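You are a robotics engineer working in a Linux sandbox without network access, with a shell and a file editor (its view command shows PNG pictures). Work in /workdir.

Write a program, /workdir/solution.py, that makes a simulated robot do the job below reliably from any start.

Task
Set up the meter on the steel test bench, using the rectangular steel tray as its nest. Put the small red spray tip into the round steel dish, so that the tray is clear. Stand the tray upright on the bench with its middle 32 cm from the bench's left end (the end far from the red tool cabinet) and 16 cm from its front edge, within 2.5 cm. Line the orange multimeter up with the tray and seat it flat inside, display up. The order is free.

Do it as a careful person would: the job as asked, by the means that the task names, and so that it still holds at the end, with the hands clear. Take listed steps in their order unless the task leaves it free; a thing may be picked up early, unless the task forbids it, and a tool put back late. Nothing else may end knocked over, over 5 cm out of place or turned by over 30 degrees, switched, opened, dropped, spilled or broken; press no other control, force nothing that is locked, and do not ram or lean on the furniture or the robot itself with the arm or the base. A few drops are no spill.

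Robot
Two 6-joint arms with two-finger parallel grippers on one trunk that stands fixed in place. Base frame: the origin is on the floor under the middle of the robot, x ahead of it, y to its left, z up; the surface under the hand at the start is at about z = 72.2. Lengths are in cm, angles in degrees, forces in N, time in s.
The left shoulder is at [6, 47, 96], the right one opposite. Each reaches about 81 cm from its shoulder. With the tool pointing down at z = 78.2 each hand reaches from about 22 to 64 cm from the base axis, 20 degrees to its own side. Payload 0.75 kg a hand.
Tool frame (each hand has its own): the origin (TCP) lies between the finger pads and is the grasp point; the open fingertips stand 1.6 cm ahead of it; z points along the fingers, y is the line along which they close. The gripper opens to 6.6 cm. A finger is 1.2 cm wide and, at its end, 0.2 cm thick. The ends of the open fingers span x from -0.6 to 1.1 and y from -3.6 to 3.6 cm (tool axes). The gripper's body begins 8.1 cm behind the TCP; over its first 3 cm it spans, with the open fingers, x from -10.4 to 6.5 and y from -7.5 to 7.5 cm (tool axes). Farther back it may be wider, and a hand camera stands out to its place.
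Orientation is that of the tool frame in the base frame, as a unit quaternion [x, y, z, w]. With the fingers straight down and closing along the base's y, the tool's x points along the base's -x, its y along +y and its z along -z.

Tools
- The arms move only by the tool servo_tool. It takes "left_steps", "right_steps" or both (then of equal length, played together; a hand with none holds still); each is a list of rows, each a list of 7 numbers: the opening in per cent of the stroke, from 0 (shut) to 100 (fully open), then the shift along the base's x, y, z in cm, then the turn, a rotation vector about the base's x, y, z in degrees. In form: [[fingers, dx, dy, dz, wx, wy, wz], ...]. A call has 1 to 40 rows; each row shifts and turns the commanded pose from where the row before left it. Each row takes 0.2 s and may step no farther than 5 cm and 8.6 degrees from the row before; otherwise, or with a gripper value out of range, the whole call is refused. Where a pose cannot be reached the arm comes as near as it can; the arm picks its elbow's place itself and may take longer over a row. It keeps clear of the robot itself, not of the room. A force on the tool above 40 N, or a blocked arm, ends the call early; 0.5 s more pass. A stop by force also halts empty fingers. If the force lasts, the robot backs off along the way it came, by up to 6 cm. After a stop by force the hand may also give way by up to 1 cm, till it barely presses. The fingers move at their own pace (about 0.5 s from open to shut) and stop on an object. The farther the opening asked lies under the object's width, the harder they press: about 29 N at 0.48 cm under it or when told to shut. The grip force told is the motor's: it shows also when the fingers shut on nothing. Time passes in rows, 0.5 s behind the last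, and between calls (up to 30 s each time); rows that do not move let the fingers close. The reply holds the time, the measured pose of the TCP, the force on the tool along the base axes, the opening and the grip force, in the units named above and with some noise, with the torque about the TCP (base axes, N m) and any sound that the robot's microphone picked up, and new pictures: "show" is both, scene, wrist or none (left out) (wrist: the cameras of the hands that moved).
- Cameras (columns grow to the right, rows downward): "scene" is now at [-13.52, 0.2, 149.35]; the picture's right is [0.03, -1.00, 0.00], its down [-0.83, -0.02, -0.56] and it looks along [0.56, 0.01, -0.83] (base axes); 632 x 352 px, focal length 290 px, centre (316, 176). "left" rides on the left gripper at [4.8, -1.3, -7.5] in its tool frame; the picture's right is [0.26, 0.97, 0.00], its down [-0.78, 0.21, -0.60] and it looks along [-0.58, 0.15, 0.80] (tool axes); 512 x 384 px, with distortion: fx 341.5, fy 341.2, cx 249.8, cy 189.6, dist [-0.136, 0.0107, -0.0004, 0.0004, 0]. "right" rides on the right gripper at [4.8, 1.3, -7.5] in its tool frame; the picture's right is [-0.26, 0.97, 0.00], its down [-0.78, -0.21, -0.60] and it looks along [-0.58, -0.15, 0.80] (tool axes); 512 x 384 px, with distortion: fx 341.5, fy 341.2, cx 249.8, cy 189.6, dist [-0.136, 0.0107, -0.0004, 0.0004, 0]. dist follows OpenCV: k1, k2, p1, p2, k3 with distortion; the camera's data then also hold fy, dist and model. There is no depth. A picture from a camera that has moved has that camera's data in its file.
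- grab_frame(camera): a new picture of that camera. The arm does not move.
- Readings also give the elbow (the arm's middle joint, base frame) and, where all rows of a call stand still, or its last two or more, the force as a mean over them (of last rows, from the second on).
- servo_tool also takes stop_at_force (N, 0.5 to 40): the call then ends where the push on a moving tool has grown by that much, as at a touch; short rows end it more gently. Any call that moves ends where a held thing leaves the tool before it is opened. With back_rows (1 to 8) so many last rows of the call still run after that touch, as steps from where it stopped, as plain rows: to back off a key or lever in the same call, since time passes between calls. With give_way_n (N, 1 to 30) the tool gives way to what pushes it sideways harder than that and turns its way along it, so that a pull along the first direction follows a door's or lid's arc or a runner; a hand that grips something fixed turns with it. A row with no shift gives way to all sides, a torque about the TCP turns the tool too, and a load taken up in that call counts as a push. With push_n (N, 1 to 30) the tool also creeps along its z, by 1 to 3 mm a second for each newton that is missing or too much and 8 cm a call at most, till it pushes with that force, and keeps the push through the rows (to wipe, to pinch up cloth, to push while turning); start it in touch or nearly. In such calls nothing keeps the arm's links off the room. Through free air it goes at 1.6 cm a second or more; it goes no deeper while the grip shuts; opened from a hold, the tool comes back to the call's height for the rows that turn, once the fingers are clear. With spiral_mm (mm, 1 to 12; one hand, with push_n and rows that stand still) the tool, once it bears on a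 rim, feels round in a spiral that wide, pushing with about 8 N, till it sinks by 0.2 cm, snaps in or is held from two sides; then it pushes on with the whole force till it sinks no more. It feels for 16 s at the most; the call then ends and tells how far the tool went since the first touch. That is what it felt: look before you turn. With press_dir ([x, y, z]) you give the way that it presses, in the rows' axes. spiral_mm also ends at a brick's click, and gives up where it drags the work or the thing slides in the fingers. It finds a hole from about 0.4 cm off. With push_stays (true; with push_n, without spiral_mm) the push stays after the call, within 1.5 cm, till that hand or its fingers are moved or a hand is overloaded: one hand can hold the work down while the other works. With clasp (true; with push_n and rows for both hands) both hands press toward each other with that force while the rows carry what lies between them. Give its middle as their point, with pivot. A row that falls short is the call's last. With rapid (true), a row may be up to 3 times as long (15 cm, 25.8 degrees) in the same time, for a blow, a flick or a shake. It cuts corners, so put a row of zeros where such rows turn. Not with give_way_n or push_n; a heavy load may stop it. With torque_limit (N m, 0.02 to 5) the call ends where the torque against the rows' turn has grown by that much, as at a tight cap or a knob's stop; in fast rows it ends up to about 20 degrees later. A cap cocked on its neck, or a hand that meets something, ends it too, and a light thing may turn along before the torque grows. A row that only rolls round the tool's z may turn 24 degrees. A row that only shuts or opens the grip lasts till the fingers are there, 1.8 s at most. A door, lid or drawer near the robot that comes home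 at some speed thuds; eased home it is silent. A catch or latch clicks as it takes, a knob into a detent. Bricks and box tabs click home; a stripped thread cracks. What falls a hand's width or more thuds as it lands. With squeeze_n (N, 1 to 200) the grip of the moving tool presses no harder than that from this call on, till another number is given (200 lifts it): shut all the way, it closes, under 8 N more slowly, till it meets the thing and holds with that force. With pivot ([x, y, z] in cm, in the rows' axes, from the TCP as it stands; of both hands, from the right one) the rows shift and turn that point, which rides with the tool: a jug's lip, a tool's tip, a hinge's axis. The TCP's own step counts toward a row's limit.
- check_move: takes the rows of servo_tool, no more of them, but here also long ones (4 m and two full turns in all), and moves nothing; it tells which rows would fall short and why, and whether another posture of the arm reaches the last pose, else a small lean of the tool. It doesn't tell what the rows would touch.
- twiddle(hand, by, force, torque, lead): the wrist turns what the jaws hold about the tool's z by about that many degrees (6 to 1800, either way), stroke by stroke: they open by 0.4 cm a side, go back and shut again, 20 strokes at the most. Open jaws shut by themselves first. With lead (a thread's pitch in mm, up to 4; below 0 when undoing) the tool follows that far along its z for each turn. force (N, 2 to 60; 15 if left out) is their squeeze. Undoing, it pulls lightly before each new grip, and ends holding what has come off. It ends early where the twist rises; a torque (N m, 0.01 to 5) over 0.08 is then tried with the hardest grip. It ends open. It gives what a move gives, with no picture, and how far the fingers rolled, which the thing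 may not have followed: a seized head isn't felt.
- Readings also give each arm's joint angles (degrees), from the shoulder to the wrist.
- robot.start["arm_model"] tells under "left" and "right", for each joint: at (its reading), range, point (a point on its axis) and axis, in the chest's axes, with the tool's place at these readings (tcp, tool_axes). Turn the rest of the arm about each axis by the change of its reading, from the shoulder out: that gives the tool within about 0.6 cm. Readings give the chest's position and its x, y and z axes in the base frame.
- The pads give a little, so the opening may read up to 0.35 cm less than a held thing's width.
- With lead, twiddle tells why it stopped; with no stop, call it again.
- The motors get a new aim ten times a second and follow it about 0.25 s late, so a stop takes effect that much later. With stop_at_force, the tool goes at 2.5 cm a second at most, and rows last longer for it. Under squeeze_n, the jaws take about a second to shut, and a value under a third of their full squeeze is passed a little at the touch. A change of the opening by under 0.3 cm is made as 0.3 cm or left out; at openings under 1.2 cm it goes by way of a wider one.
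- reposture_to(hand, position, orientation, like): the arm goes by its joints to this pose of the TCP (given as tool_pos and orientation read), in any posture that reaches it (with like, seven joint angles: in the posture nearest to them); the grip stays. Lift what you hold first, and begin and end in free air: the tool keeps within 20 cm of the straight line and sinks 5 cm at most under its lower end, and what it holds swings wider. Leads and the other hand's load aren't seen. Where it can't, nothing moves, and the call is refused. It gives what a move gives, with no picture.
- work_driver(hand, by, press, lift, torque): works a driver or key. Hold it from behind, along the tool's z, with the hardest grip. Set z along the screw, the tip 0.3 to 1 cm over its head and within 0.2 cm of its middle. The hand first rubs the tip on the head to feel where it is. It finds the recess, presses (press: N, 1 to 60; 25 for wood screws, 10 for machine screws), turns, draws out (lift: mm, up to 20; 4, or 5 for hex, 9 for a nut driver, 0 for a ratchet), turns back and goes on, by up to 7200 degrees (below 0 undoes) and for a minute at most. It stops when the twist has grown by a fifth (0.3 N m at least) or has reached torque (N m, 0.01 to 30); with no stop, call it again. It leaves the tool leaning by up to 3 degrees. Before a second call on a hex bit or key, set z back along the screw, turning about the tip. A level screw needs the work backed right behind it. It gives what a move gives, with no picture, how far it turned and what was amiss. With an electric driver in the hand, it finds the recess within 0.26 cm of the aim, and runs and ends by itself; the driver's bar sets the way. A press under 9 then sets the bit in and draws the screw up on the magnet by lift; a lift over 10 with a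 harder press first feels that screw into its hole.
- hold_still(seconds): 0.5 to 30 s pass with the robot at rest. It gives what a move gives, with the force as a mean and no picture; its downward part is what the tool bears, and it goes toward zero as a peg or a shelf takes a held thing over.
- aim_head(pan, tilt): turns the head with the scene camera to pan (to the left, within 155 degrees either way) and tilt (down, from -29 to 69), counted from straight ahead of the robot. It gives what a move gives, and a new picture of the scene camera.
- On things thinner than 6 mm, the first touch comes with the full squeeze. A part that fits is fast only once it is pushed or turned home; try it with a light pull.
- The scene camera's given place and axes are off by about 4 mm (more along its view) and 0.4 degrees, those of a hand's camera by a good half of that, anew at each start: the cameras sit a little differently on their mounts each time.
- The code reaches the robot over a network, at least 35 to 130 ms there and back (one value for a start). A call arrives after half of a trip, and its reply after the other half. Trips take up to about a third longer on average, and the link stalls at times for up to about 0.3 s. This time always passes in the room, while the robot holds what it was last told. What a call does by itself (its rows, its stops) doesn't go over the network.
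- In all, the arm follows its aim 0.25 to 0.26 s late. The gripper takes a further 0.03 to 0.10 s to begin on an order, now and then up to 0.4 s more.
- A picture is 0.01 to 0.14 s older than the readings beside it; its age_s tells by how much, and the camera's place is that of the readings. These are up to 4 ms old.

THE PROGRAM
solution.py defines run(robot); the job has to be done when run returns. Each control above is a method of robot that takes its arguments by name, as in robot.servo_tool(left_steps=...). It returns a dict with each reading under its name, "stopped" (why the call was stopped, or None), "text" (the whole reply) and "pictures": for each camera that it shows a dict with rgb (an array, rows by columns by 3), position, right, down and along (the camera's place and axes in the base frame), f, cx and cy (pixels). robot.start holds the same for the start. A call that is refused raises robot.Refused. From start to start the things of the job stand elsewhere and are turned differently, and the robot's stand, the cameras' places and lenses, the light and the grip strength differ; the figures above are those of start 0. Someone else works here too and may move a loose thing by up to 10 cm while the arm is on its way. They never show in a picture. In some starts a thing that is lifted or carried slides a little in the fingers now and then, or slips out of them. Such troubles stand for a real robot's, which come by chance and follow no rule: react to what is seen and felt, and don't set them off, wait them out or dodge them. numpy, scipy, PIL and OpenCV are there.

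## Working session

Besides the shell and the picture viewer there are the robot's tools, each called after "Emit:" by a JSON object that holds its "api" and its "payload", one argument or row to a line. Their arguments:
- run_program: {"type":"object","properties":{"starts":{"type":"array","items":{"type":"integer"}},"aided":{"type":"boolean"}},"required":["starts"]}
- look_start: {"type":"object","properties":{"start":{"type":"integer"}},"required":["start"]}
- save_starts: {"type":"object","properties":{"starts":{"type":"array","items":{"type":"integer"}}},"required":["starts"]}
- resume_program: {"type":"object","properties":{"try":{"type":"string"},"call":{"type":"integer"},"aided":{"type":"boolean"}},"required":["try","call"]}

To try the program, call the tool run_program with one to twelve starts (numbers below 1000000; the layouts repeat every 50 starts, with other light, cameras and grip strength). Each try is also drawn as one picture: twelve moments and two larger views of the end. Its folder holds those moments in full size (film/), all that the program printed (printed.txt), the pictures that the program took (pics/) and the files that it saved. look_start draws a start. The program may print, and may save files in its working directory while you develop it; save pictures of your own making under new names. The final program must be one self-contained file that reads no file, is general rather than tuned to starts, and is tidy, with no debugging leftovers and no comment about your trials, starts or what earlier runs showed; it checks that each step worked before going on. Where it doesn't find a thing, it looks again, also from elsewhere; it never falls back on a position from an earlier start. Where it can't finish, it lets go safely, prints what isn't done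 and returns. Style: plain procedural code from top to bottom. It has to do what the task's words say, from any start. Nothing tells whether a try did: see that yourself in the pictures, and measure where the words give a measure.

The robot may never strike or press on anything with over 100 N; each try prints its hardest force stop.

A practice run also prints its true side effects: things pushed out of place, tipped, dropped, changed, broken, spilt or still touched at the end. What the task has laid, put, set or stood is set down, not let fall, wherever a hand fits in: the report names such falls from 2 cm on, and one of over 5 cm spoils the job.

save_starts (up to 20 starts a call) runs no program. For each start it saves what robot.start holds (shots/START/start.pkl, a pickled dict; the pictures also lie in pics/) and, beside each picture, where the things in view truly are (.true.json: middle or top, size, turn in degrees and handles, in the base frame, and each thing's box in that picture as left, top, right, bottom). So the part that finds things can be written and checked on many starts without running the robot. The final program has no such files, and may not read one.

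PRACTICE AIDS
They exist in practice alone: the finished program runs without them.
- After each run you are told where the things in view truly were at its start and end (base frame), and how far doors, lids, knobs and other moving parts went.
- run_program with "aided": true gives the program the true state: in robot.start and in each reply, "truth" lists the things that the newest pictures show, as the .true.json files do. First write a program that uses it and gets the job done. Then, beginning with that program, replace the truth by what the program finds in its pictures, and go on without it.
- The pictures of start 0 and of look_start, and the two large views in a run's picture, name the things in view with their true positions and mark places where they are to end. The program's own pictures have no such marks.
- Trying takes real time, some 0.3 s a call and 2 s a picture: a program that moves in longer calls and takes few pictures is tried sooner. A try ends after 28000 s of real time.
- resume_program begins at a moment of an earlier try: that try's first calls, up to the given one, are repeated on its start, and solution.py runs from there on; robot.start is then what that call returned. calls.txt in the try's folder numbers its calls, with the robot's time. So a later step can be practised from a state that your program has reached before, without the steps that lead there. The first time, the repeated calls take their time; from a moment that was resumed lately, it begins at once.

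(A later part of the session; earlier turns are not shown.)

```bash
cd /workdir; wc -l src/*.py; cat src/a_see.py
```

```text
  416 src/a_see.py
  273 src/b_arm.py
  242 src/c_plan.py
  462 src/d_job.py
 1393 total
"""Sets up the multimeter in the steel tray.

The tray is carried to its place by one wall and the red tip is put into the dish. The meter is wider than a
gripper opens, so both hands clasp it between their lower fingertips, turn it if need be, and seat it.
Before each step the head camera surveys the bench; the hand cameras then refine what it found.
Poses of things are [x, y, z of the underside, heading of the short axis, tilt about x, tilt about y].
"""
import cv2
import numpy as np
from numpy.linalg import norm
from scipy.spatial.transform import Rotation as Rot
import copy, pickle, time  # DEV
LOG = []  # DEV
np.set_printoptions(precision=2, suppress=True, linewidth=220)  # DEV

BENCH_Z = 72.2
BENCH_DEPTH = 57.5                       # the robot's platform hides the front edge, so it is reckoned from the back
FROM_LEFT, FROM_FRONT = 32.0, 16.0
METER = np.array([4.9, 8.0, 5.6])        # half width, half length, height
PLATE = np.array([3.8, 6.83, 4.65])      # the meter's dark face: half width, half length, height
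DISPLAY = np.array([3.05, 2.5, 5.97])    # half width, from, to
TRAY = np.array([6.48, 8.98, 3.5])       # half width, half length, height
DISH = np.array([7.4, 7.4, 4.2])
TIP = np.array([1.5, 1.5, 3.0])
TRAY_FLOOR, DISH_FLOOR = 0.4, 1.4
PLATFORM = np.array([18.7, 78.0, 84.0])  # the robot's own platform: front, underside, top
MOTOR = np.array([14.0, 78.0])           # the fixed motor begins this far from the bench's front edge and left end
GRID = np.stack(np.meshgrid(np.arange(0, 95, 0.5), np.arange(-80, 70, 0.5), indexing="ij"), -1)
UP = np.array([0.0, 0.0, 1.0])
FLAT = np.array([1, 1, 1e-3, 1, 1e-3, 1e-3])
SURE = 0.55                              # the score from which the tray or the dish counts as found


# ---------------------------------------------------------------- geometry

def unit(v):
    return v / (norm(v, axis=-1, keepdims=True) + 1e-12)


def heading(degrees):
    angle = np.radians(degrees)
    return np.stack([np.cos(angle), np.sin(angle), 0 * angle], -1)


def bearing(v):
    return np.degrees(np.arctan2(v[..., 1], v[..., 0]))


def wrap(degrees, period=360):
    return (degrees + period / 2) % period - period / 2


def spin(vector):
    return cv2.Rodrigues(np.array(vector, float))[0]


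def spin_of(matrix):
    return Rot.from_matrix(matrix).as_rotvec()


def axes_of(degrees):
    return np.array([heading(degrees)[:2], heading(degrees + 90)[:2]])


def at_height(xy, height):
    return np.concatenate([xy, np.full(xy.shape[:-1] + (1,), BENCH_Z + height)], -1)


def flat_pose(xy, turn=0.0):
    return np.array([xy[0], xy[1], BENCH_Z, turn, 0, 0], float)


def place(points, pose, pivot=None):
    """Model points at one pose or many; the tilt turns about pivot."""
    many = pose.reshape(-1, 6)
    zero = np.zeros(len(many))
    turn = Rot.from_rotvec(np.c_[zero, zero, many[:, 3]], degrees=True).as_matrix()
    tilt = Rot.from_rotvec(np.c_[many[:, 4:6], zero], degrees=True).as_matrix()
    about = many[:, None, :3] if pivot is None else pivot
    out = (points @ turn.transpose(0, 2, 1) + many[:, None, :3] - about) @ tilt.transpose(0, 2, 1) + about
    return out.reshape(pose.shape[:-1] + points.shape)


def outline(half_x, y0, y1, z, spacing, radius=0.01):
    """Points along a rectangle with rounded corners, and their outward normals."""
    corners = np.array([[-half_x, y0, z], [half_x, y0, z], [half_x, y1, z], [-half_x, y1, z]])
    points = np.vstack([np.linspace(a, b, max(2, int(norm(b - a) / spacing)) + 2)[1:-1]
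                        for a, b in zip(corners, np.roll(corners, -1, 0))])
    core = np.clip(points, corners[0] + [radius, radius, 0], corners[2] - [radius, radius, 0])
    normals = unit(points - core)
    return core + radius * normals, normals


def beyond(xy, pose, size):
    """How far points lie outside a thing's footprint; below zero inside it."""
    over = np.abs((xy[..., :2] - pose[:2]) @ axes_of(pose[3]).T) - size[:2] + 1.5
    return norm(np.maximum(over, 0), axis=-1) + np.minimum(over.max(-1), 0) - 1.5


def disc(radius):
    return cv2.getStructuringElement(cv2.MORPH_ELLIPSE, (int(4 * radius) + 1,) * 2)


# ---------------------------------------------------------------- pictures

def project(pic, points):
    q = (points - pic["position"]) @ np.array([pic["right"], pic["down"], pic["along"]]).T
    depth = np.maximum(q[..., 2], 0.5)
    x, y = q[..., 0] / depth, q[..., 1] / depth
    if "dist" in pic:
        k1, k2, p1, p2 = pic["dist"][:4]
        r = np.minimum(x * x + y * y, 2.0)
        s = 1 + k1 * r + k2 * r * r
        x, y = x * s + 2 * p1 * x * y + p2 * (r + 2 * x * x), y * s + p1 * (r + 2 * y * y) + 2 * p2 * x * y
    return np.stack([pic["cx"] + pic["f"] * x, pic["cy"] + pic.get("fy", pic["f"]) * y], -1)


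def sample(image, pixels):
    """Bilinear values of an image at any array of pixels."""
    flat = pixels.reshape(-1, 2).astype(np.float32)
    n = len(flat)
    flat = np.vstack([flat, np.zeros((-n % 512, 2), np.float32)]).reshape(-1, 512, 2)
    out = cv2.remap(image, flat, None, cv2.INTER_LINEAR, borderMode=cv2.BORDER_CONSTANT, borderValue=0)
    return out.reshape((-1,) + image.shape[2:])[:n].reshape(pixels.shape[:-1] + image.shape[2:])


def read(pic, layers, points):
    """The values of each layer where a picture shows these points."""
    return np.moveaxis(sample(np.dstack(layers).astype(np.float32), project(pic, points)), -1, 0)


def blur(image, sigma):
    return cv2.GaussianBlur(image.astype(np.float32), (0, 0), sigma)


def lightness(pic, sigma):
    return blur(np.log(pic["rgb"].mean(2) + 8.0), sigma)


def orangeness(pic):
    r, g, b = blur(pic["rgb"], 0.6).transpose(2, 0, 1)
    hue = (g - b) / np.maximum(r - b, 1)
    vivid = np.clip(((r - b) / (r + g + b + 25) - 0.17) / 0.12, 0, 1)
    return vivid * np.clip((hue - 0.2) / 0.15, 0, 1) * np.clip((0.95 - hue) / 0.15, 0, 1)


def redness(pic):
    r, g, b = blur(pic["rgb"], 0.6).transpose(2, 0, 1)
    hue = (g - b) / np.maximum(r - b, 1)
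    return np.clip(((r - g) / (r + g + 20) - 0.14) / 0.12, 0, 1) * np.clip((0.4 - hue) / 0.15, 0, 1)


def against_bench(pic):
    """How much lighter and how much bluer than the bench each pixel of a scene picture is."""
    logs = blur(np.log(pic["rgb"] + 8.0), 0.7)
    middle = read(pic, [logs, pic["free"]], at_height(GRID[66:120, 110:210], 0))
    logs -= np.median(middle[:3, middle[3] > 0.99], axis=1)
    return logs.mean(2), logs[..., 2] - logs[..., 0]


def without(pic, pose, size, margin=0.3):
    """A picture in which a thing no longer counts as free view."""
    ring = outline(size[0] + margin, -size[1] - margin, size[1] + margin, 0, 1.0, 1.5)[0]
    points = place(np.vstack([ring, ring + UP * min(size[2], PLATE[2])]), pose)
    points = points[(points - pic["position"]) @ pic["along"] > 1]
    free = pic["free"].copy()
    if len(points) > 2:
        cv2.fillConvexPoly(free, cv2.convexHull(project(pic, points).astype(np.int32)), 0)
    return dict(pic, free=free)


# ---------------------------------------------------------------- fitting models

def search(score, guess, spread, rounds=9, count=900):
    """Cross-entropy search for the pose with the best score."""
    rng = np.random.default_rng(0)
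    poses = guess + rng.normal(size=(3 * count, 6)) * spread
    for k in range(rounds):
        value = score(poses) - 0.006 * (((poses - guess) / spread) ** 2).sum(1)
        best = poses[np.argsort(-value)[:40]]
        step = (best[rng.integers(0, 40, count)] - best[rng.integers(0, 40, count)]) * 0.5
        step += rng.normal(size=(count, 6)) * spread * 0.1 * 0.7 ** k
        poses = np.vstack([best, best[rng.integers(0, 20, count)] + step])
    return best[0], score(best[:1])[0]


def scan(score, places, turns):
    """The best pose near the best of many places, and its score."""
    poses = np.vstack([np.c_[at_height(places, 0), np.tile([turn, 0, 0], (len(places), 1))] for turn in turns])
    values = np.concatenate([score(part) for part in np.array_split(poses, len(poses) // 4000 + 1)])
    found = []
    for _ in range(6):
        best = poses[values.argmax()]
        values[norm(poses[:, :2] - best[:2], axis=1) < 3] = -9
        found.append(search(score, best, FLAT * [1.5, 1.5, 1, 8, 1, 1], 6, 200))
    return max(found, key=lambda pair: pair[1])


def fit_edges(pic, points, normals, respond, pose, guess, spread, pivot, reaches):
    """Draws a model's edges onto the picture's. Gives the pose, its covariance, the share of the edges
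    in view, and the share of these that were found."""
    tangents = np.cross(UP, normals)
    for reach in reaches:
        at = project(pic, place(points, pose, pivot))
        across = unit(project(pic, place(points + 0.02 * tangents, pose, pivot)) - at)[:, ::-1] * [1, -1]
        across *= np.sign(((project(pic, place(points + 0.02 * normals, pose, pivot)) - at) * across).sum(1))[:, None]
        offsets = np.arange(-reach - 1, reach + 1.01, 0.25)
        pixels = at[:, None] + offsets[:, None] * across[:, None]
        strength = respond(pixels)
        free = sample(pic["free"], pixels).min(1) > 0.99
        peak = (strength * np.exp(-0.5 * (offsets / (1.2 * reach)) ** 2)).argmax(1)
        top = strength[np.arange(len(peak)), peak]
        near = np.clip(strength - 0.6 * top[:, None], 0, None) * (np.abs(offsets - offsets[peak, None]) < 1.6)
        target = at + ((near * offsets).sum(1) / (near.sum(1) + 1e-9))[:, None] * across
        found = free & (top > 1)
        for _ in range(4):
            trial = project(pic, place(points, pose + np.vstack([np.zeros(6), 0.01 * np.eye(6)]), pivot))
            miss = ((trial - target) * across).sum(-1)
            slope = (miss[1:] - miss[0]).T / 0.01
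            weight = found * np.minimum(top / 3, 1) / (1 + (miss[0] / max(0.3 * reach, 0.5)) ** 2) ** 2
            firmness = slope.T @ (slope * weight[:, None])
            pull = slope.T @ (weight * miss[0]) + (pose - guess) / spread ** 2
            pose = pose - np.linalg.solve(firmness + np.diag(1 / spread ** 2), pull)
    return {"pose": pose, "doubt": np.linalg.inv(firmness / 4 + np.diag(0.1 / spread ** 2)), "view": free.mean(),
            "found": (found & (np.abs(miss[0]) < 1.2)).sum() / max(free.sum(), 1)}


def best_fit(fits, guess, spread):
    return max(fits, key=lambda fit: fit["found"] - 0.02 * norm((fit["pose"] - guess) / spread) ** 2)


def fit_meter(pic, guess, spread, pivot=None):
    """Fits the meter near a guess: first by its colours, then by the edges of its face and display."""
    scale = pic["f"] / norm(guess[:3] - pic["position"])
    eye = (pic["position"] - guess[:3]) @ spin(UP * np.radians(guess[3]))
    plate, plate_out = outline(PLATE[0], -PLATE[1], PLATE[1], PLATE[2], 0.5)
    plate[(plate_out * (eye - plate)).sum(1) > 0, 2] -= 0.2
    window, window_out = outline(*DISPLAY, PLATE[2] + 0.17, 0.4)
    edges, brighter = np.vstack([plate, window]), np.vstack([plate_out, -window_out])
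    ring, out = outline(METER[0] - 0.3, 0.3 - METER[1], METER[1] - 0.3, 3.4, 1.6)
    ring = ring[(out * unit(eye - ring)).sum(1) > -0.35]
    face = np.array([[x, y, PLATE[2]] for x in (-3.1, -1, 1, 3.1) for y in (-6.1, -3.5, -1, 1.7)])
    glass = np.array([[x, y, PLATE[2]] for x in (-2.4, -0.8, 0.8, 2.4) for y in (3.1, 4.2, 5.3)])
    around, out = outline(METER[0] + 1, -METER[1] - 1, METER[1] + 1, 2.2, 2.5)
    around[:, 2] -= 2 * np.clip(out @ unit(eye), 0, 1)
    groups = [ring, face, glass, around, (edges + 0.4 * brighter)[::3], (edges - 0.4 * brighter)[::3]]
    probes, parts = np.vstack(groups), np.cumsum([len(group) for group in groups[:-1]])
    logs = blur(np.log(pic["rgb"] + 10.0), max(0.5, 0.17 * scale))
    layers = np.dstack([blur(orangeness(pic), max(0.5, 0.25 * scale)), logs[..., 1], np.ones_like(pic["free"]), logs[..., 0]])
    layers *= pic["free"][..., None]

    def score(poses):
        *patches, bright, dark = np.split(sample(layers, project(pic, place(probes, poses, pivot))), parts, 1)
        r, f, g, a = (patch.sum(1).T for patch in patches)
        contrast = np.clip(g[1] / (g[2] + 0.01) - f[1] / (f[2] + 0.01), -1, 1.3) * np.minimum(g[2] / 6, 1) * np.minimum(f[2] / 6, 1)
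        seen = bright[..., 2] * dark[..., 2] > 0.99
        steps = (np.clip(2 * (bright - dark)[..., 3], -1, 1) * seen).mean(1) / (0.7 * seen.mean(1) + 0.3)
        return r[0] / (0.7 * r[2] + 0.3 * len(ring)) + 0.5 * contrast + 2 * steps - f[0] / len(face) - g[0] / len(glass) - a[0] / len(around)

    red, green = blur(pic["rgb"][..., 0], 0.6), blur(pic["rgb"][..., 1], 0.6)

    def respond(pixels):
        return np.gradient(np.vstack([sample(red, pixels[:len(plate)]), sample(green, pixels[len(plate):])]), axis=1)

    reaches = np.maximum(max(2.0, 0.6 * scale) * np.array([1, 0.5, 0.25, 0]), 1.5)
    starts = search(score, guess, spread)[0], search(score, guess, spread / 4, 6, 300)[0], guess
    return best_fit([fit_edges(pic, edges, brighter, respond, pose, guess, spread, pivot, reaches) for pose in starts], guess, spread)


def fit_vessel(pic, size, guess, spread, pivot=None):
    """Fits the tray or the dish near a guess in a hand's picture, by its thin bright rim and the foot of its far wall."""
    scale = pic["f"] / norm(guess[:3] - pic["position"])
    light = lightness(pic, 1.0)
    rim, out = outline(size[0], -size[1], size[1], size[2] - 0.03, 0.4, 1.5 if size is TRAY else size[0] - 0.01)
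    far = (unit(place(rim, guess) - pic["position"]) * place(out, guess * [0, 0, 0, 1, 0, 0])).sum(1) > 0.25
    foot = (rim - 0.55 * out - (size[2] - 0.7) * UP)[far][::2]
    probes, weights = np.vstack([rim[::2], foot]), np.r_[np.ones(len(rim[::2])), np.full(len(foot), 0.8)]
    edges = np.clip(np.hypot(*np.gradient(light)) / 0.03, 0, 1) + np.clip((light - lightness(pic, 3.0)) / 0.06, 0, 1)
    free = cv2.erode(pic["free"], np.ones((7, 7)))
    layers = np.dstack([blur(edges, 0.12 * scale) * free, free])

    def score(poses):
        value, seen = np.average(sample(layers, project(pic, place(probes, poses, pivot))), 1, weights).T
        return value / (0.7 * seen + 0.3)

    def respond(pixels):
        profile = cv2.blur(sample(light, pixels), (1, 3))
        padded = np.pad(profile, ((0, 0), (10, 10)), "edge")
        before, after = padded[:, :-20], padded[:, 20:]
        return np.maximum(profile - (before + after) / 2, 0) / 0.03 + np.abs(after - before) / 0.2

    return best_fit([fit_edges(pic, rim, out, respond, pose, guess, spread, pivot, [max(4, 0.3 * scale), 3.5, 3])
                     for pose in (search(score, guess, spread)[0], guess)], guess, spread)


# ---------------------------------------------------------------- finding things

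def find_bench(pic):
    """The bench's turn and how far out its back edge and its left end lie, or None. Beyond them it is paler."""
    light, blue = against_bench(pic)

    def steps(turn, along, across, axis):
        grid = np.stack(np.meshgrid(along, across, indexing="ij"), -1) @ axes_of(turn)
        pale, free = np.moveaxis(read(pic, [light + 2 * blue, pic["free"]], at_height(grid, 0)), axis + 1, 1)
        inside = np.clip((0.6 - np.abs(pale[:-7])) / 0.3, 0, 1) * free[:-7] * free[7:]
        return (np.clip(pale[7:] - pale[5:-2], -0.5, 0.5) * inside).mean(1)

    along, across, turns = np.arange(50, 105, 0.25), np.arange(-10, 70, 0.25), np.arange(-9, 9.1, 3)
    backs = np.array([steps(turn, along, across[:160], 0) for turn in turns])
    k, edge = np.unravel_index(backs.argmax(), backs.shape)
    lefts = steps(turns[k], along[edge + 5] - np.arange(2, 26, 0.5), across, 1)
    if min(backs.max(), lefts.max()) < 0.06:
        return None
    return {"turn": turns[k], "back": along[edge + 5], "left": across[lefts.argmax() + 5]}


def from_corner(bench, xy):
    """How far points lie from the bench's front edge and from its left end."""
    along, across = np.moveaxis(xy[..., :2] @ axes_of(bench["turn"]).T, -1, 0)
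    return along - bench["back"] + BENCH_DEPTH, bench["left"] - across


def on_bench(bench, xy, margin):
    front, left = from_corner(bench, xy)
    return (front > margin) & (front < BENCH_DEPTH - margin) & (left > margin)


def by_motor(bench, xy, margin):
    front, left = from_corner(bench, xy)
    return (front > MOTOR[0] - margin) & (left > MOTOR[1] - margin)


def find_meter(pic, bench):
    """The meter's pose anywhere on the bench, or None."""
    orange, free = read(pic, [orangeness(pic), pic["free"]], at_height(GRID, 3))
    ring = cv2.circle(np.zeros((41, 41), np.float32), (20, 20), 13, 1, 10)
    middle = GRID.reshape(-1, 2)[(cv2.filter2D(orange * free, -1, ring) * on_bench(bench, GRID, 0)).argmax()]
    for spread in (FLAT * [3, 3, 1, 45, 1, 1], np.array([3, 3, 1.5, 45, 10, 10])):
        fits = [fit_meter(pic, flat_pose(middle, turn), spread) for turn in range(0, 360, 60)]
        fit = max(fits, key=lambda fit: fit["found"] * fit["view"] ** 0.5)
        print("   meter", fit["pose"], fit["view"], fit["found"])  # DEV
        if fit["view"] > 0.4 and fit["found"] > 0.8:
            return fit["pose"]
    return None


def find_tray(pic, bench):
    """The tray's likeliest pose in a scene picture, and its score: dark walls round a plain, pale floor."""
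    free = cv2.erode(pic["free"], np.ones((3, 3)))
    dark = np.clip((lightness(pic, 2.5) - lightness(pic, 0.7)) / 0.12, -1, 1)
    pale = np.clip(against_bench(pic)[0] / 0.15, -1, 1)
    layers = np.dstack([dark * free, 0.25 + 0.75 * free, (0.2 * pale - 0.7 * np.abs(dark)) * free])
    rim, out = outline(TRAY[0] - 0.1, 0.1 - TRAY[1], TRAY[1] - 0.1, 2.7, 2.0)
    floor = np.array([[x, y, 2.0] for x in (-3.5, 0, 3.5) for y in (-6, -3, 3, 6)])
    probes = np.vstack([rim, rim - 1.2 * UP, floor])

    def score(poses):
        walls, inside = np.split(sample(layers, project(pic, place(probes, poses))), [2 * len(rim)], 1)
        toward = unit(pic["position"] - poses[:, :3])
        facing = np.abs((place(out, poses * [0, 0, 0, 1, 0, 0]) * toward[:, None]).sum(-1))
        weight = np.tile(np.minimum(facing + 0.1, 0.35), 2)
        return (walls[..., 0] * weight).sum(1) / (walls[..., 1] * weight).sum(1) + inside[..., 2].mean(1)

    places = np.stack(np.meshgrid(np.arange(22, 72, 0.8), np.arange(-25, 50, 0.8)), -1)
    return scan(score, places[on_bench(bench, places, 4)], np.arange(0, 180, 7.5))


def find_dish(pic, bench):
    """The dish's likeliest pose in a scene picture, and its score: a bright round rim, a pale floor, plain bench round it."""
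    layers = np.dstack([against_bench(pic)[0], pic["free"]])
    ring = heading(np.arange(0, 360, 12))
    probes = np.vstack([ring * (DISH[0] + d) + UP * DISH[2] for d in (-0.3, 0.8, 2.6)] + [ring * 3.5 + [1, 0, DISH_FLOOR]])

    def score(poses):
        light, free = sample(layers, project(pic, place(probes, poses))).reshape(-1, 4, len(ring), 2).T
        rim, outside, around, floor = np.moveaxis(light, 1, 0)
        value = np.clip((rim - outside) / 0.1, -1, 1) + np.clip(floor / 0.4, -0.5, 0.5) - np.clip(-around / 0.3 - 1, 0, 1)
        return (value * free.min(1)).sum(0) / np.maximum(free.min(1).sum(0), 22) / 1.5

    places = GRID[44:, 80:]
    return scan(score, places[on_bench(bench, places, 5) & ~by_motor(bench, places, 3)], [0])


def find_vessels(pic, bench):
    """The dish and the tray, each with its score. Either may pass for the other, so both orders of search are tried."""
    dish, tray = find_dish(pic, bench), find_tray(pic, bench)
    pairs = [(dish, find_tray(without(pic, dish[0], DISH), bench)), (find_dish(without(pic, tray[0], TRAY), bench), tray)]
    print("   vessels", *["dish %s %.2f tray %s %.2f;" % (d[0][:2], d[1], t[0][[0, 1, 3]], t[1]) for d, t in pairs])  # DEV
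    return max(pairs, key=lambda pair: pair[0][1] + pair[1][1])


def find_tip(pic, bench):
    """Where the red disc of the tip lies, or None: a small round red patch with nothing red or black round it."""
    light = lightness(pic, 0.7)
    black = light < np.median(light[pic["free"] > 0]) - 0.9
    red, black = read(pic, [redness(pic) * pic["free"], black * pic["free"]], at_height(GRID, TRAY_FLOOR + 0.3))
    ring = np.float32(disc(3.5) - np.pad(disc(2), 3))
    value = cv2.filter2D(red, -1, np.float32(disc(1.5))) / 4 - cv2.filter2D(red + 0.4 * black, -1, ring) / 4
    value *= on_bench(bench, GRID, 0)
    middle = GRID.reshape(-1, 2)[value.argmax()]
    print("   tip", middle, value.max())  # DEV
    if value.max() < 1.0:
        return None
    fine = middle + np.stack(np.meshgrid(*[np.arange(-2.5, 2.51, 0.1)] * 2), -1)
    red = read(pic, [redness(pic), pic["free"]], at_height(fine, TRAY_FLOOR + 0.55))[0]
    hull = cv2.moments(cv2.convexHull(fine[red > 0.5 * red.max()].astype(np.float32)))
    return np.array([hull["m10"], hull["m01"]]) / hull["m00"] if hull["m00"] > 0.5 else None


def clutter_heights(pic, bench):
    """Heights over the grid of the motor and of the dark and the coloured things, with a margin round them."""
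    light, blue, free = read(pic, [*against_bench(pic), pic["free"]], at_height(GRID, 1))
    shown = (free > 0.9) & on_bench(bench, GRID, 1.5)
    dark = np.uint8((blue > 0.16) & (light < 0.5) & shown)
    heights = cv2.morphologyEx(dark | ((blue < -0.16) & shown), cv2.MORPH_OPEN, disc(0.5)) * np.float32(3.6)
    heights[cv2.morphologyEx(dark, cv2.MORPH_OPEN, disc(3.5)) > 0] = 9
    return np.maximum(cv2.dilate(heights, disc(1)), 30 * by_motor(bench, GRID, 0))
```

```bash
cd /workdir; cat src/b_arm.py
```

```text
# ---------------------------------------------------------------- the arms

HANDS = ("left", "right")
JOINTS = [0, 1, 3, 4, 5, 6]
SAG = np.array([0.0, 0.027, 0.009, 0.035, 0.023, 0.0])          # degrees for each cm of lever
FRICTION = np.array([0.14, 0.43, 0.26, 0.03, 0.15, 0.13])       # degrees, without load
STIFFNESS = np.array([230.0, 240.0, 510.0, 90.0, 200.0, 50.0])  # N cm for each degree
# What an arm's readings may be off by: its joints, its camera's place and axes, and a shift against the head camera.
OFFSETS = np.r_[1.0, 0.7, 0.7, 2.2, 2.2, 2.5, [0.2] * 3, [0.35] * 3, [0.7] * 3]
SLOTS = {"left": slice(0, 15), "right": slice(15, 30), "meter": slice(30, 33), "tray": slice(33, 36)}
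OPENING = 6.6


def aim(toward, lean, roll=0.0):
    """Tool axes with the fingers leaning from straight down toward a heading."""
    n, lean = heading(toward), np.radians(lean)
    z = n * np.sin(lean) - UP * np.cos(lean)
    x = -n * np.cos(lean) - UP * np.sin(lean)
    return np.c_[x, np.cross(z, x), z] @ spin(UP * np.radians(roll))


def new_job(robot):
    """All that is known: the arms, the things, and one Kalman filter over their errors."""
    start = robot.start
    job = {"robot": robot, "doubt": np.diag(np.r_[OFFSETS, OFFSETS, np.ones(6)] ** 2), "failed": []}
    job.update(dict.fromkeys(("bench", "goal", "meter", "tray", "likely tray", "dish", "tip")))
    chest, axes = np.array(start["chest position"]), np.array(start["chest axes"])
    for hand in HANDS:
        model = start["arm_model"][hand]
        job[hand] = {"at": np.radians(model["at"])[JOINTS], "range": np.radians(model["range"])[JOINTS],
                     "points": chest + np.array(model["point"])[JOINTS] @ axes,
                     "axes": unit(np.array(model["axis"])[JOINTS] @ axes),
                     "tcp": chest + np.array(model["tcp"]) @ axes,
                     "tool": Rot.from_matrix((np.array(model["tool_axes"]) @ axes).T).as_matrix(),
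                     "error": np.zeros(15), "touch": np.zeros(3), "grip": 100.0}
    take(job, start)
    for hand in HANDS:
        relax(job[hand])
    return job


def forward(arm, q):
    """Tool place, tool axes, Jacobian and joint places at these joint angles."""
    turn, shift, axes, points = np.eye(3), np.zeros(3), [], []
    for axis, point, angle in zip(arm["axes"], arm["points"], q - arm["at"]):
        axes.append(turn @ axis)
        points.append(turn @ point + shift)
        step = spin(axes[-1] * angle)
        turn, shift = step @ turn, step @ (shift - points[-1]) + points[-1]
    p, axes, points = turn @ arm["tcp"] + shift, np.array(axes), np.array(points)
    return p, turn @ arm["tool"], np.vstack([np.cross(axes, p - points).T, axes.T]), points


def inverse(arm, p, tool, q):
    """Joint angles near q for a pose."""
    scale = np.r_[1, 1, 1, 20, 20, 20]
    for _ in range(40):
        at, axes, jac, _ = forward(arm, q)
        miss = np.r_[p - at, spin_of(tool @ axes.T)] * scale
        if norm(miss) < 0.005:
            break
        jac = jac * scale[:, None]
        step = np.linalg.solve(jac.T @ jac + 0.5 * np.eye(6), jac.T @ miss)
        q = np.clip(q + step * min(1, 0.3 / np.abs(step).max()), *arm["range"].T)
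    return q


def error_map(arm, q):
    """How an arm's offsets shift and turn its camera about the tool point (cm, degrees)."""
    _, tool, jac, _ = forward(arm, q)
    m = np.zeros((6, 15))
    m[:, :6] = jac * np.r_[[np.pi / 180] * 3, 1, 1, 1][:, None]
    m[:3, 6:9], m[3:, 9:12], m[:3, 12:] = tool, tool, np.eye(3)
    return m


def tool_error(arm, q):
    e = error_map(arm, q) @ (arm["error"] * np.r_[[1] * 6, [0] * 6, [1] * 3])
    return e[:3], spin(np.radians(e[3:]))


def lead(arm, q):
    """The pose to command so that the soft joints come to rest at q and press with the arm's push."""
    p, tool, jac, points = forward(arm, q)
    sag = SAG * jac[2]
    load = np.cross(jac[3:].T, p + tool @ arm["touch"] - points) @ arm["push"] / STIFFNESS
    friction = FRICTION + 0.45 * np.abs(sag + 0.5 * load)
    return forward(arm, q + np.radians(sag + load + arm["slack"] * friction + arm["bias"]))[:2]


def relax(arm):
    """The arm's command is now the one that holds it where it is."""
    arm["slack"], arm["bias"], arm["push"] = np.zeros(6), np.zeros(6), np.zeros(3)
    arm["command"] = lead(arm, arm["q"])


def take(job, reply):
    """Notes a reply's readings, corrected by what is known of each arm's offsets."""
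    fresh = reply is not job.get("reply")  # DEV
    job["reply"] = reply
    for hand in HANDS:
        arm = job[hand]
        arm["read"] = np.array(reply[hand + "_tool_pos"]), Rot.from_quat(reply[hand + "_orientation"]).as_matrix()
        arm["q"] = inverse(arm, *arm["read"], np.radians(reply[hand + "_joint angles"])[JOINTS])
        shift, turn = tool_error(arm, arm["q"])
        arm["p"], arm["R"] = arm["read"][0] + shift, turn @ arm["read"][1]
        arm["width"] = reply[hand + "_gripper_width"]
    if fresh: LOG.append(dict(reply=reply, job=copy.deepcopy({k: v for k, v in job.items() if k not in ("robot", "reply", "clutter")})))  # DEV


def between(a, b, t):
    return a[0] + t * (b[0] - a[0]), spin(t * spin_of(b[1] @ a[1].T)) @ a[1]


def row_count(a, b, step, turn):
    return int(max(1, np.ceil(norm(b[0] - a[0]) / step), np.ceil(np.degrees(norm(spin_of(b[1] @ a[1].T))) / turn)))


def play(job, commands, show, rest):
    """Sends a list of commanded poses for each hand. False if the robot stopped short."""
    rows = {hand: [] for hand in commands}
    for poses in zip(*commands.values()):
        n = max(row_count(job[hand]["command"], pose, 4.8, 8.4) for hand, pose in zip(commands, poses))
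        for hand, pose in zip(commands, poses):
            p, tool = job[hand]["command"]
            row = np.r_[pose[0] - p, np.degrees(spin_of(pose[1] @ tool.T))] / n
            rows[hand] += [[job[hand]["grip"], *row.tolist()]] * n
            job[hand]["command"] = pose
    for hand in rows:
        rows[hand] += [[job[hand]["grip"], 0, 0, 0, 0, 0, 0]] * rest
    total = max(map(len, rows.values()))
    for first in range(0, total, 40):
        steps = {hand + "_steps": part[first:first + 40] for hand, part in rows.items()}
        try:
            take(job, job["robot"].servo_tool(show=show if first + 40 >= total else "none", **steps))
            trouble = job["reply"]["stopped"]
        except job["robot"].Refused as refusal:
            trouble = str(refusal)
        if trouble:
            print("Stopped:", trouble)
            for hand in commands:
                relax(job[hand])
            return False
    return True


def move(job, ways, step=3.5, show="none", rest=1, learn=0.6):
    """Takes each hand through its list of poses, and learns from what it then misses the last one by."""
    legs = {hand: list(zip([(job[hand]["p"], job[hand]["R"])] + way, way)) for hand, way in ways.items()}
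    counts = np.max([[row_count(a, b, step, min(6.5, 3 * step)) for a, b in way] for way in legs.values()], axis=0)
    commands, aims = {hand: [] for hand in ways}, {}
    for hand in ways:
        arm, q = job[hand], job[hand]["q"]
        for (a, b), n in zip(legs[hand], counts):
            for k in range(n):
                before, (p, tool) = q, between(a, b, (k + 1) / n)
                for _ in range(2):
                    shift, turn = tool_error(arm, q)
                    q = inverse(arm, p - shift, turn.T @ tool, q)
                arm["slack"] = np.clip(arm["slack"] + np.degrees(q - before) / 0.1, -1, 1)
                commands[hand].append(lead(arm, q))
        aims[hand] = q
    if not play(job, commands, show, rest):
        return False
    for hand in ways:
        miss = np.degrees(aims[hand] - job[hand]["q"]) * [0, 1, 1, 0, 1, 0]
        job[hand]["bias"] = np.clip(job[hand]["bias"] + learn * miss, -1.5, 1.5)
        job[hand]["miss"] = ways[hand][-1][0] - job[hand]["p"]  # DEV
    print("   #%d" % (len(LOG) - 1), *["%s %s %s F%d" % (h[0], job[h]["miss"], np.degrees(job[h]["q"][3:]).round(), norm(job["reply"][h + "_force"])) for h in ways])  # DEV
    return all(norm(way[-1][0] - job[hand]["p"]) < 2.5 for hand, way in ways.items())


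def set_grip(job, hand, width):
    job[hand]["grip"] = 100 * width / OPENING
    return play(job, {hand: []}, "none", 4)


def travel(job, poses, show="none"):
    """Takes hands to these poses by a way that lies above everything on the bench."""
    def raised(p, tool):
        return np.r_[p[:2], max(p[2], BENCH_Z + 18)], tool

    return move(job, {hand: [raised(job[hand]["p"], job[hand]["R"]), raised(*pose), pose] for hand, pose in poses.items()},
                step=4.2, show=show, rest=2, learn=0.3)


def hand_balls(width):
    """Balls [x, y, z, radius] in tool axes that cover a hand."""
    finger = [[0.2, 0.1, 1.2, 0.6], [0.3, 0.3, 0, 0.9], [0.5, 0.6, -1.7, 1.3], [0.7, 0.8, -3.8, 1.9], [0.5, 1.2, -6.5, 2.2]]
    body = [[0, y, -9.8, 2.4] for y in (-5.3, -2, 2, 5.3)]
    body += [[4.6, 0, -8.3, 1.9], [-4, 0, -13, 2.2], [-8, 0, -11.5, 3.0], [0, 0, -14, 3.5], [0, 0, -19, 3.5]]
    return np.array([[x, side * (width / 2 + y), z, r] for side in (-1, 1) for x, y, z, r in finger] + body)


def mask_balls(pic, points, radii):
    depth = (points - pic["position"]) @ pic["along"]
    for centre, radius, far in zip(np.round(project(pic, points)).astype(int), radii, depth):
        if far > 3:
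            cv2.circle(pic["free"], centre.tolist(), int(radius * pic["f"] / far + 0.5), 0, -1)


def scene_picture(job):
    """The newest scene picture, with 1 in "free" where the robot does not hide the bench."""
    pic = job["reply"]["pictures"]["scene"]
    pic = dict(pic, free=np.ones(pic["rgb"].shape[:2], np.float32))
    for arm in (job[hand] for hand in HANDS):
        balls, joints = hand_balls(arm["width"]), forward(arm, arm["q"])[3]
        mask_balls(pic, arm["p"] + balls[:, :3] @ arm["R"].T, balls[:, 3] + 0.4)
        mask_balls(pic, np.linspace(joints[[1, 2]], joints[[2, 4]], 10).reshape(-1, 3), [4.5] * 20)
    platform = np.array([[x, y, PLATFORM[2]] for x in (PLATFORM[0] + 0.8, -15) for y in (-60, 60)])
    cv2.fillConvexPoly(pic["free"], cv2.convexHull(project(pic, platform).astype(np.int32)), 0)
    return pic


def hand_picture(job, hand):
    """A hand's newest picture, its place corrected by the arm's offsets, with 0 in "free" where hands are."""
    arm, other, pic = job[hand], job[HANDS[hand == "left"]], job["reply"]["pictures"][hand]
    tcp, tool = arm["read"]
    free = np.ones(pic["rgb"].shape[:2], np.float32)
    finger = np.linspace([[-0.55, 0, 2.0], [1.0, 0, 1.9], [1.0, 0.4, 1.9], [-0.55, 0.4, 2.0]],
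                         [[-2.3, 0, -5.5], [4.0, 0, -5.5], [4.0, 3.3, -5.5], [-2.3, 3.3, -5.5]], 9).reshape(-1, 3)
    for side in (-1, 1):
        points = tcp + (finger + [0, arm["width"] / 2 - 0.12, 0]) * [1, side, 1] @ tool.T
        cv2.fillConvexPoly(free, cv2.convexHull(project(pic, points).astype(np.int32)), 0)
    e = error_map(arm, arm["q"]) @ arm["error"]
    turn = spin(np.radians(e[3:]))
    pic = dict(pic, free=free, position=tcp + e[:3] + turn @ (pic["position"] - tcp), pivot=tcp + e[:3],
               **{name: turn @ pic[name] for name in ("right", "down", "along")})
    balls = hand_balls(other["width"])
    mask_balls(pic, other["p"] + balls[:, :3] @ other["R"].T, balls[:, 3] + 0.3)
    return pic


def note(job, name, pose):
    """Takes a thing's pose from the head camera, unless that only confirms what is known more exactly."""
    known, slot = job[name], SLOTS[name]
    if name == "tray" and known is not None and norm(pose[:2] - known[:2]) < 0.6 and abs(wrap(pose[3] - known[3], 180)) < 4:
        job["doubt"][slot, slot] += np.diag([0.02, 0.02, 0.3])
        return
    job[name] = pose
    job["doubt"][slot], job["doubt"][:, slot] = 0, 0
    job["doubt"][slot, slot] = np.diag([0.1, 0.1, 0.6] if name == "meter" else [0.25, 0.15, 2.5])


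def observe(job, hand, name, least_view=0.2):
    """Refines a thing's pose and an arm's offsets by that hand's picture. False if it does not show it there."""
    arm, known, pic = job[hand], job[name], hand_picture(job, hand)
    if name == "tray":
        pic = without(pic, job["meter"], METER)
    effect = np.zeros((6, 6))
    effect[:3, :3], effect[:3, 5] = np.eye(3), np.radians(np.cross(UP, known[:3] - pic["pivot"]))
    effect[[3, 4, 5], [5, 3, 4]] = 1
    m = np.zeros((6, 36))
    m[:, SLOTS[hand]], m[[0, 1, 3], SLOTS[name]] = -effect @ error_map(arm, arm["q"]), np.eye(3)
    job["doubt"][SLOTS[hand], SLOTS[hand]] += np.diag((0.08 * OFFSETS) ** 2)
    expected = m @ job["doubt"] @ m.T + np.diag(np.square([0.08, 0.08, 0.08, 0.3, 0.25, 0.25]))
    spread = 1.2 * np.sqrt(np.diag(expected)) + [0.3, 0.3, 0.2, 1, 0.7, 0.7]
    fit = fit_meter(pic, known, spread, pic["pivot"]) if name == "meter" else fit_vessel(pic, TRAY, known, spread, pic["pivot"])
    miss, weight = fit["pose"] - known, np.linalg.inv(expected + fit["doubt"])
    print("   observe", hand, name, miss, "view %.2f found %.2f chi %.1f" % (fit["view"], fit["found"], miss @ weight @ miss), np.sqrt(np.diag(fit["doubt"])))  # DEV
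    if fit["view"] < least_view or fit["found"] < 0.7 or miss @ weight @ miss > 45:
        return False
    gain = job["doubt"] @ m.T @ weight
    job["doubt"] = job["doubt"] - gain @ m @ job["doubt"]
    for key, slot in SLOTS.items():
        if key in HANDS:
            job[key]["error"] += (gain @ miss)[slot]
        elif job[key] is not None:
            job[key][[0, 1, 3]] += (gain @ miss)[slot]
    take(job, job["reply"])
    return True
```

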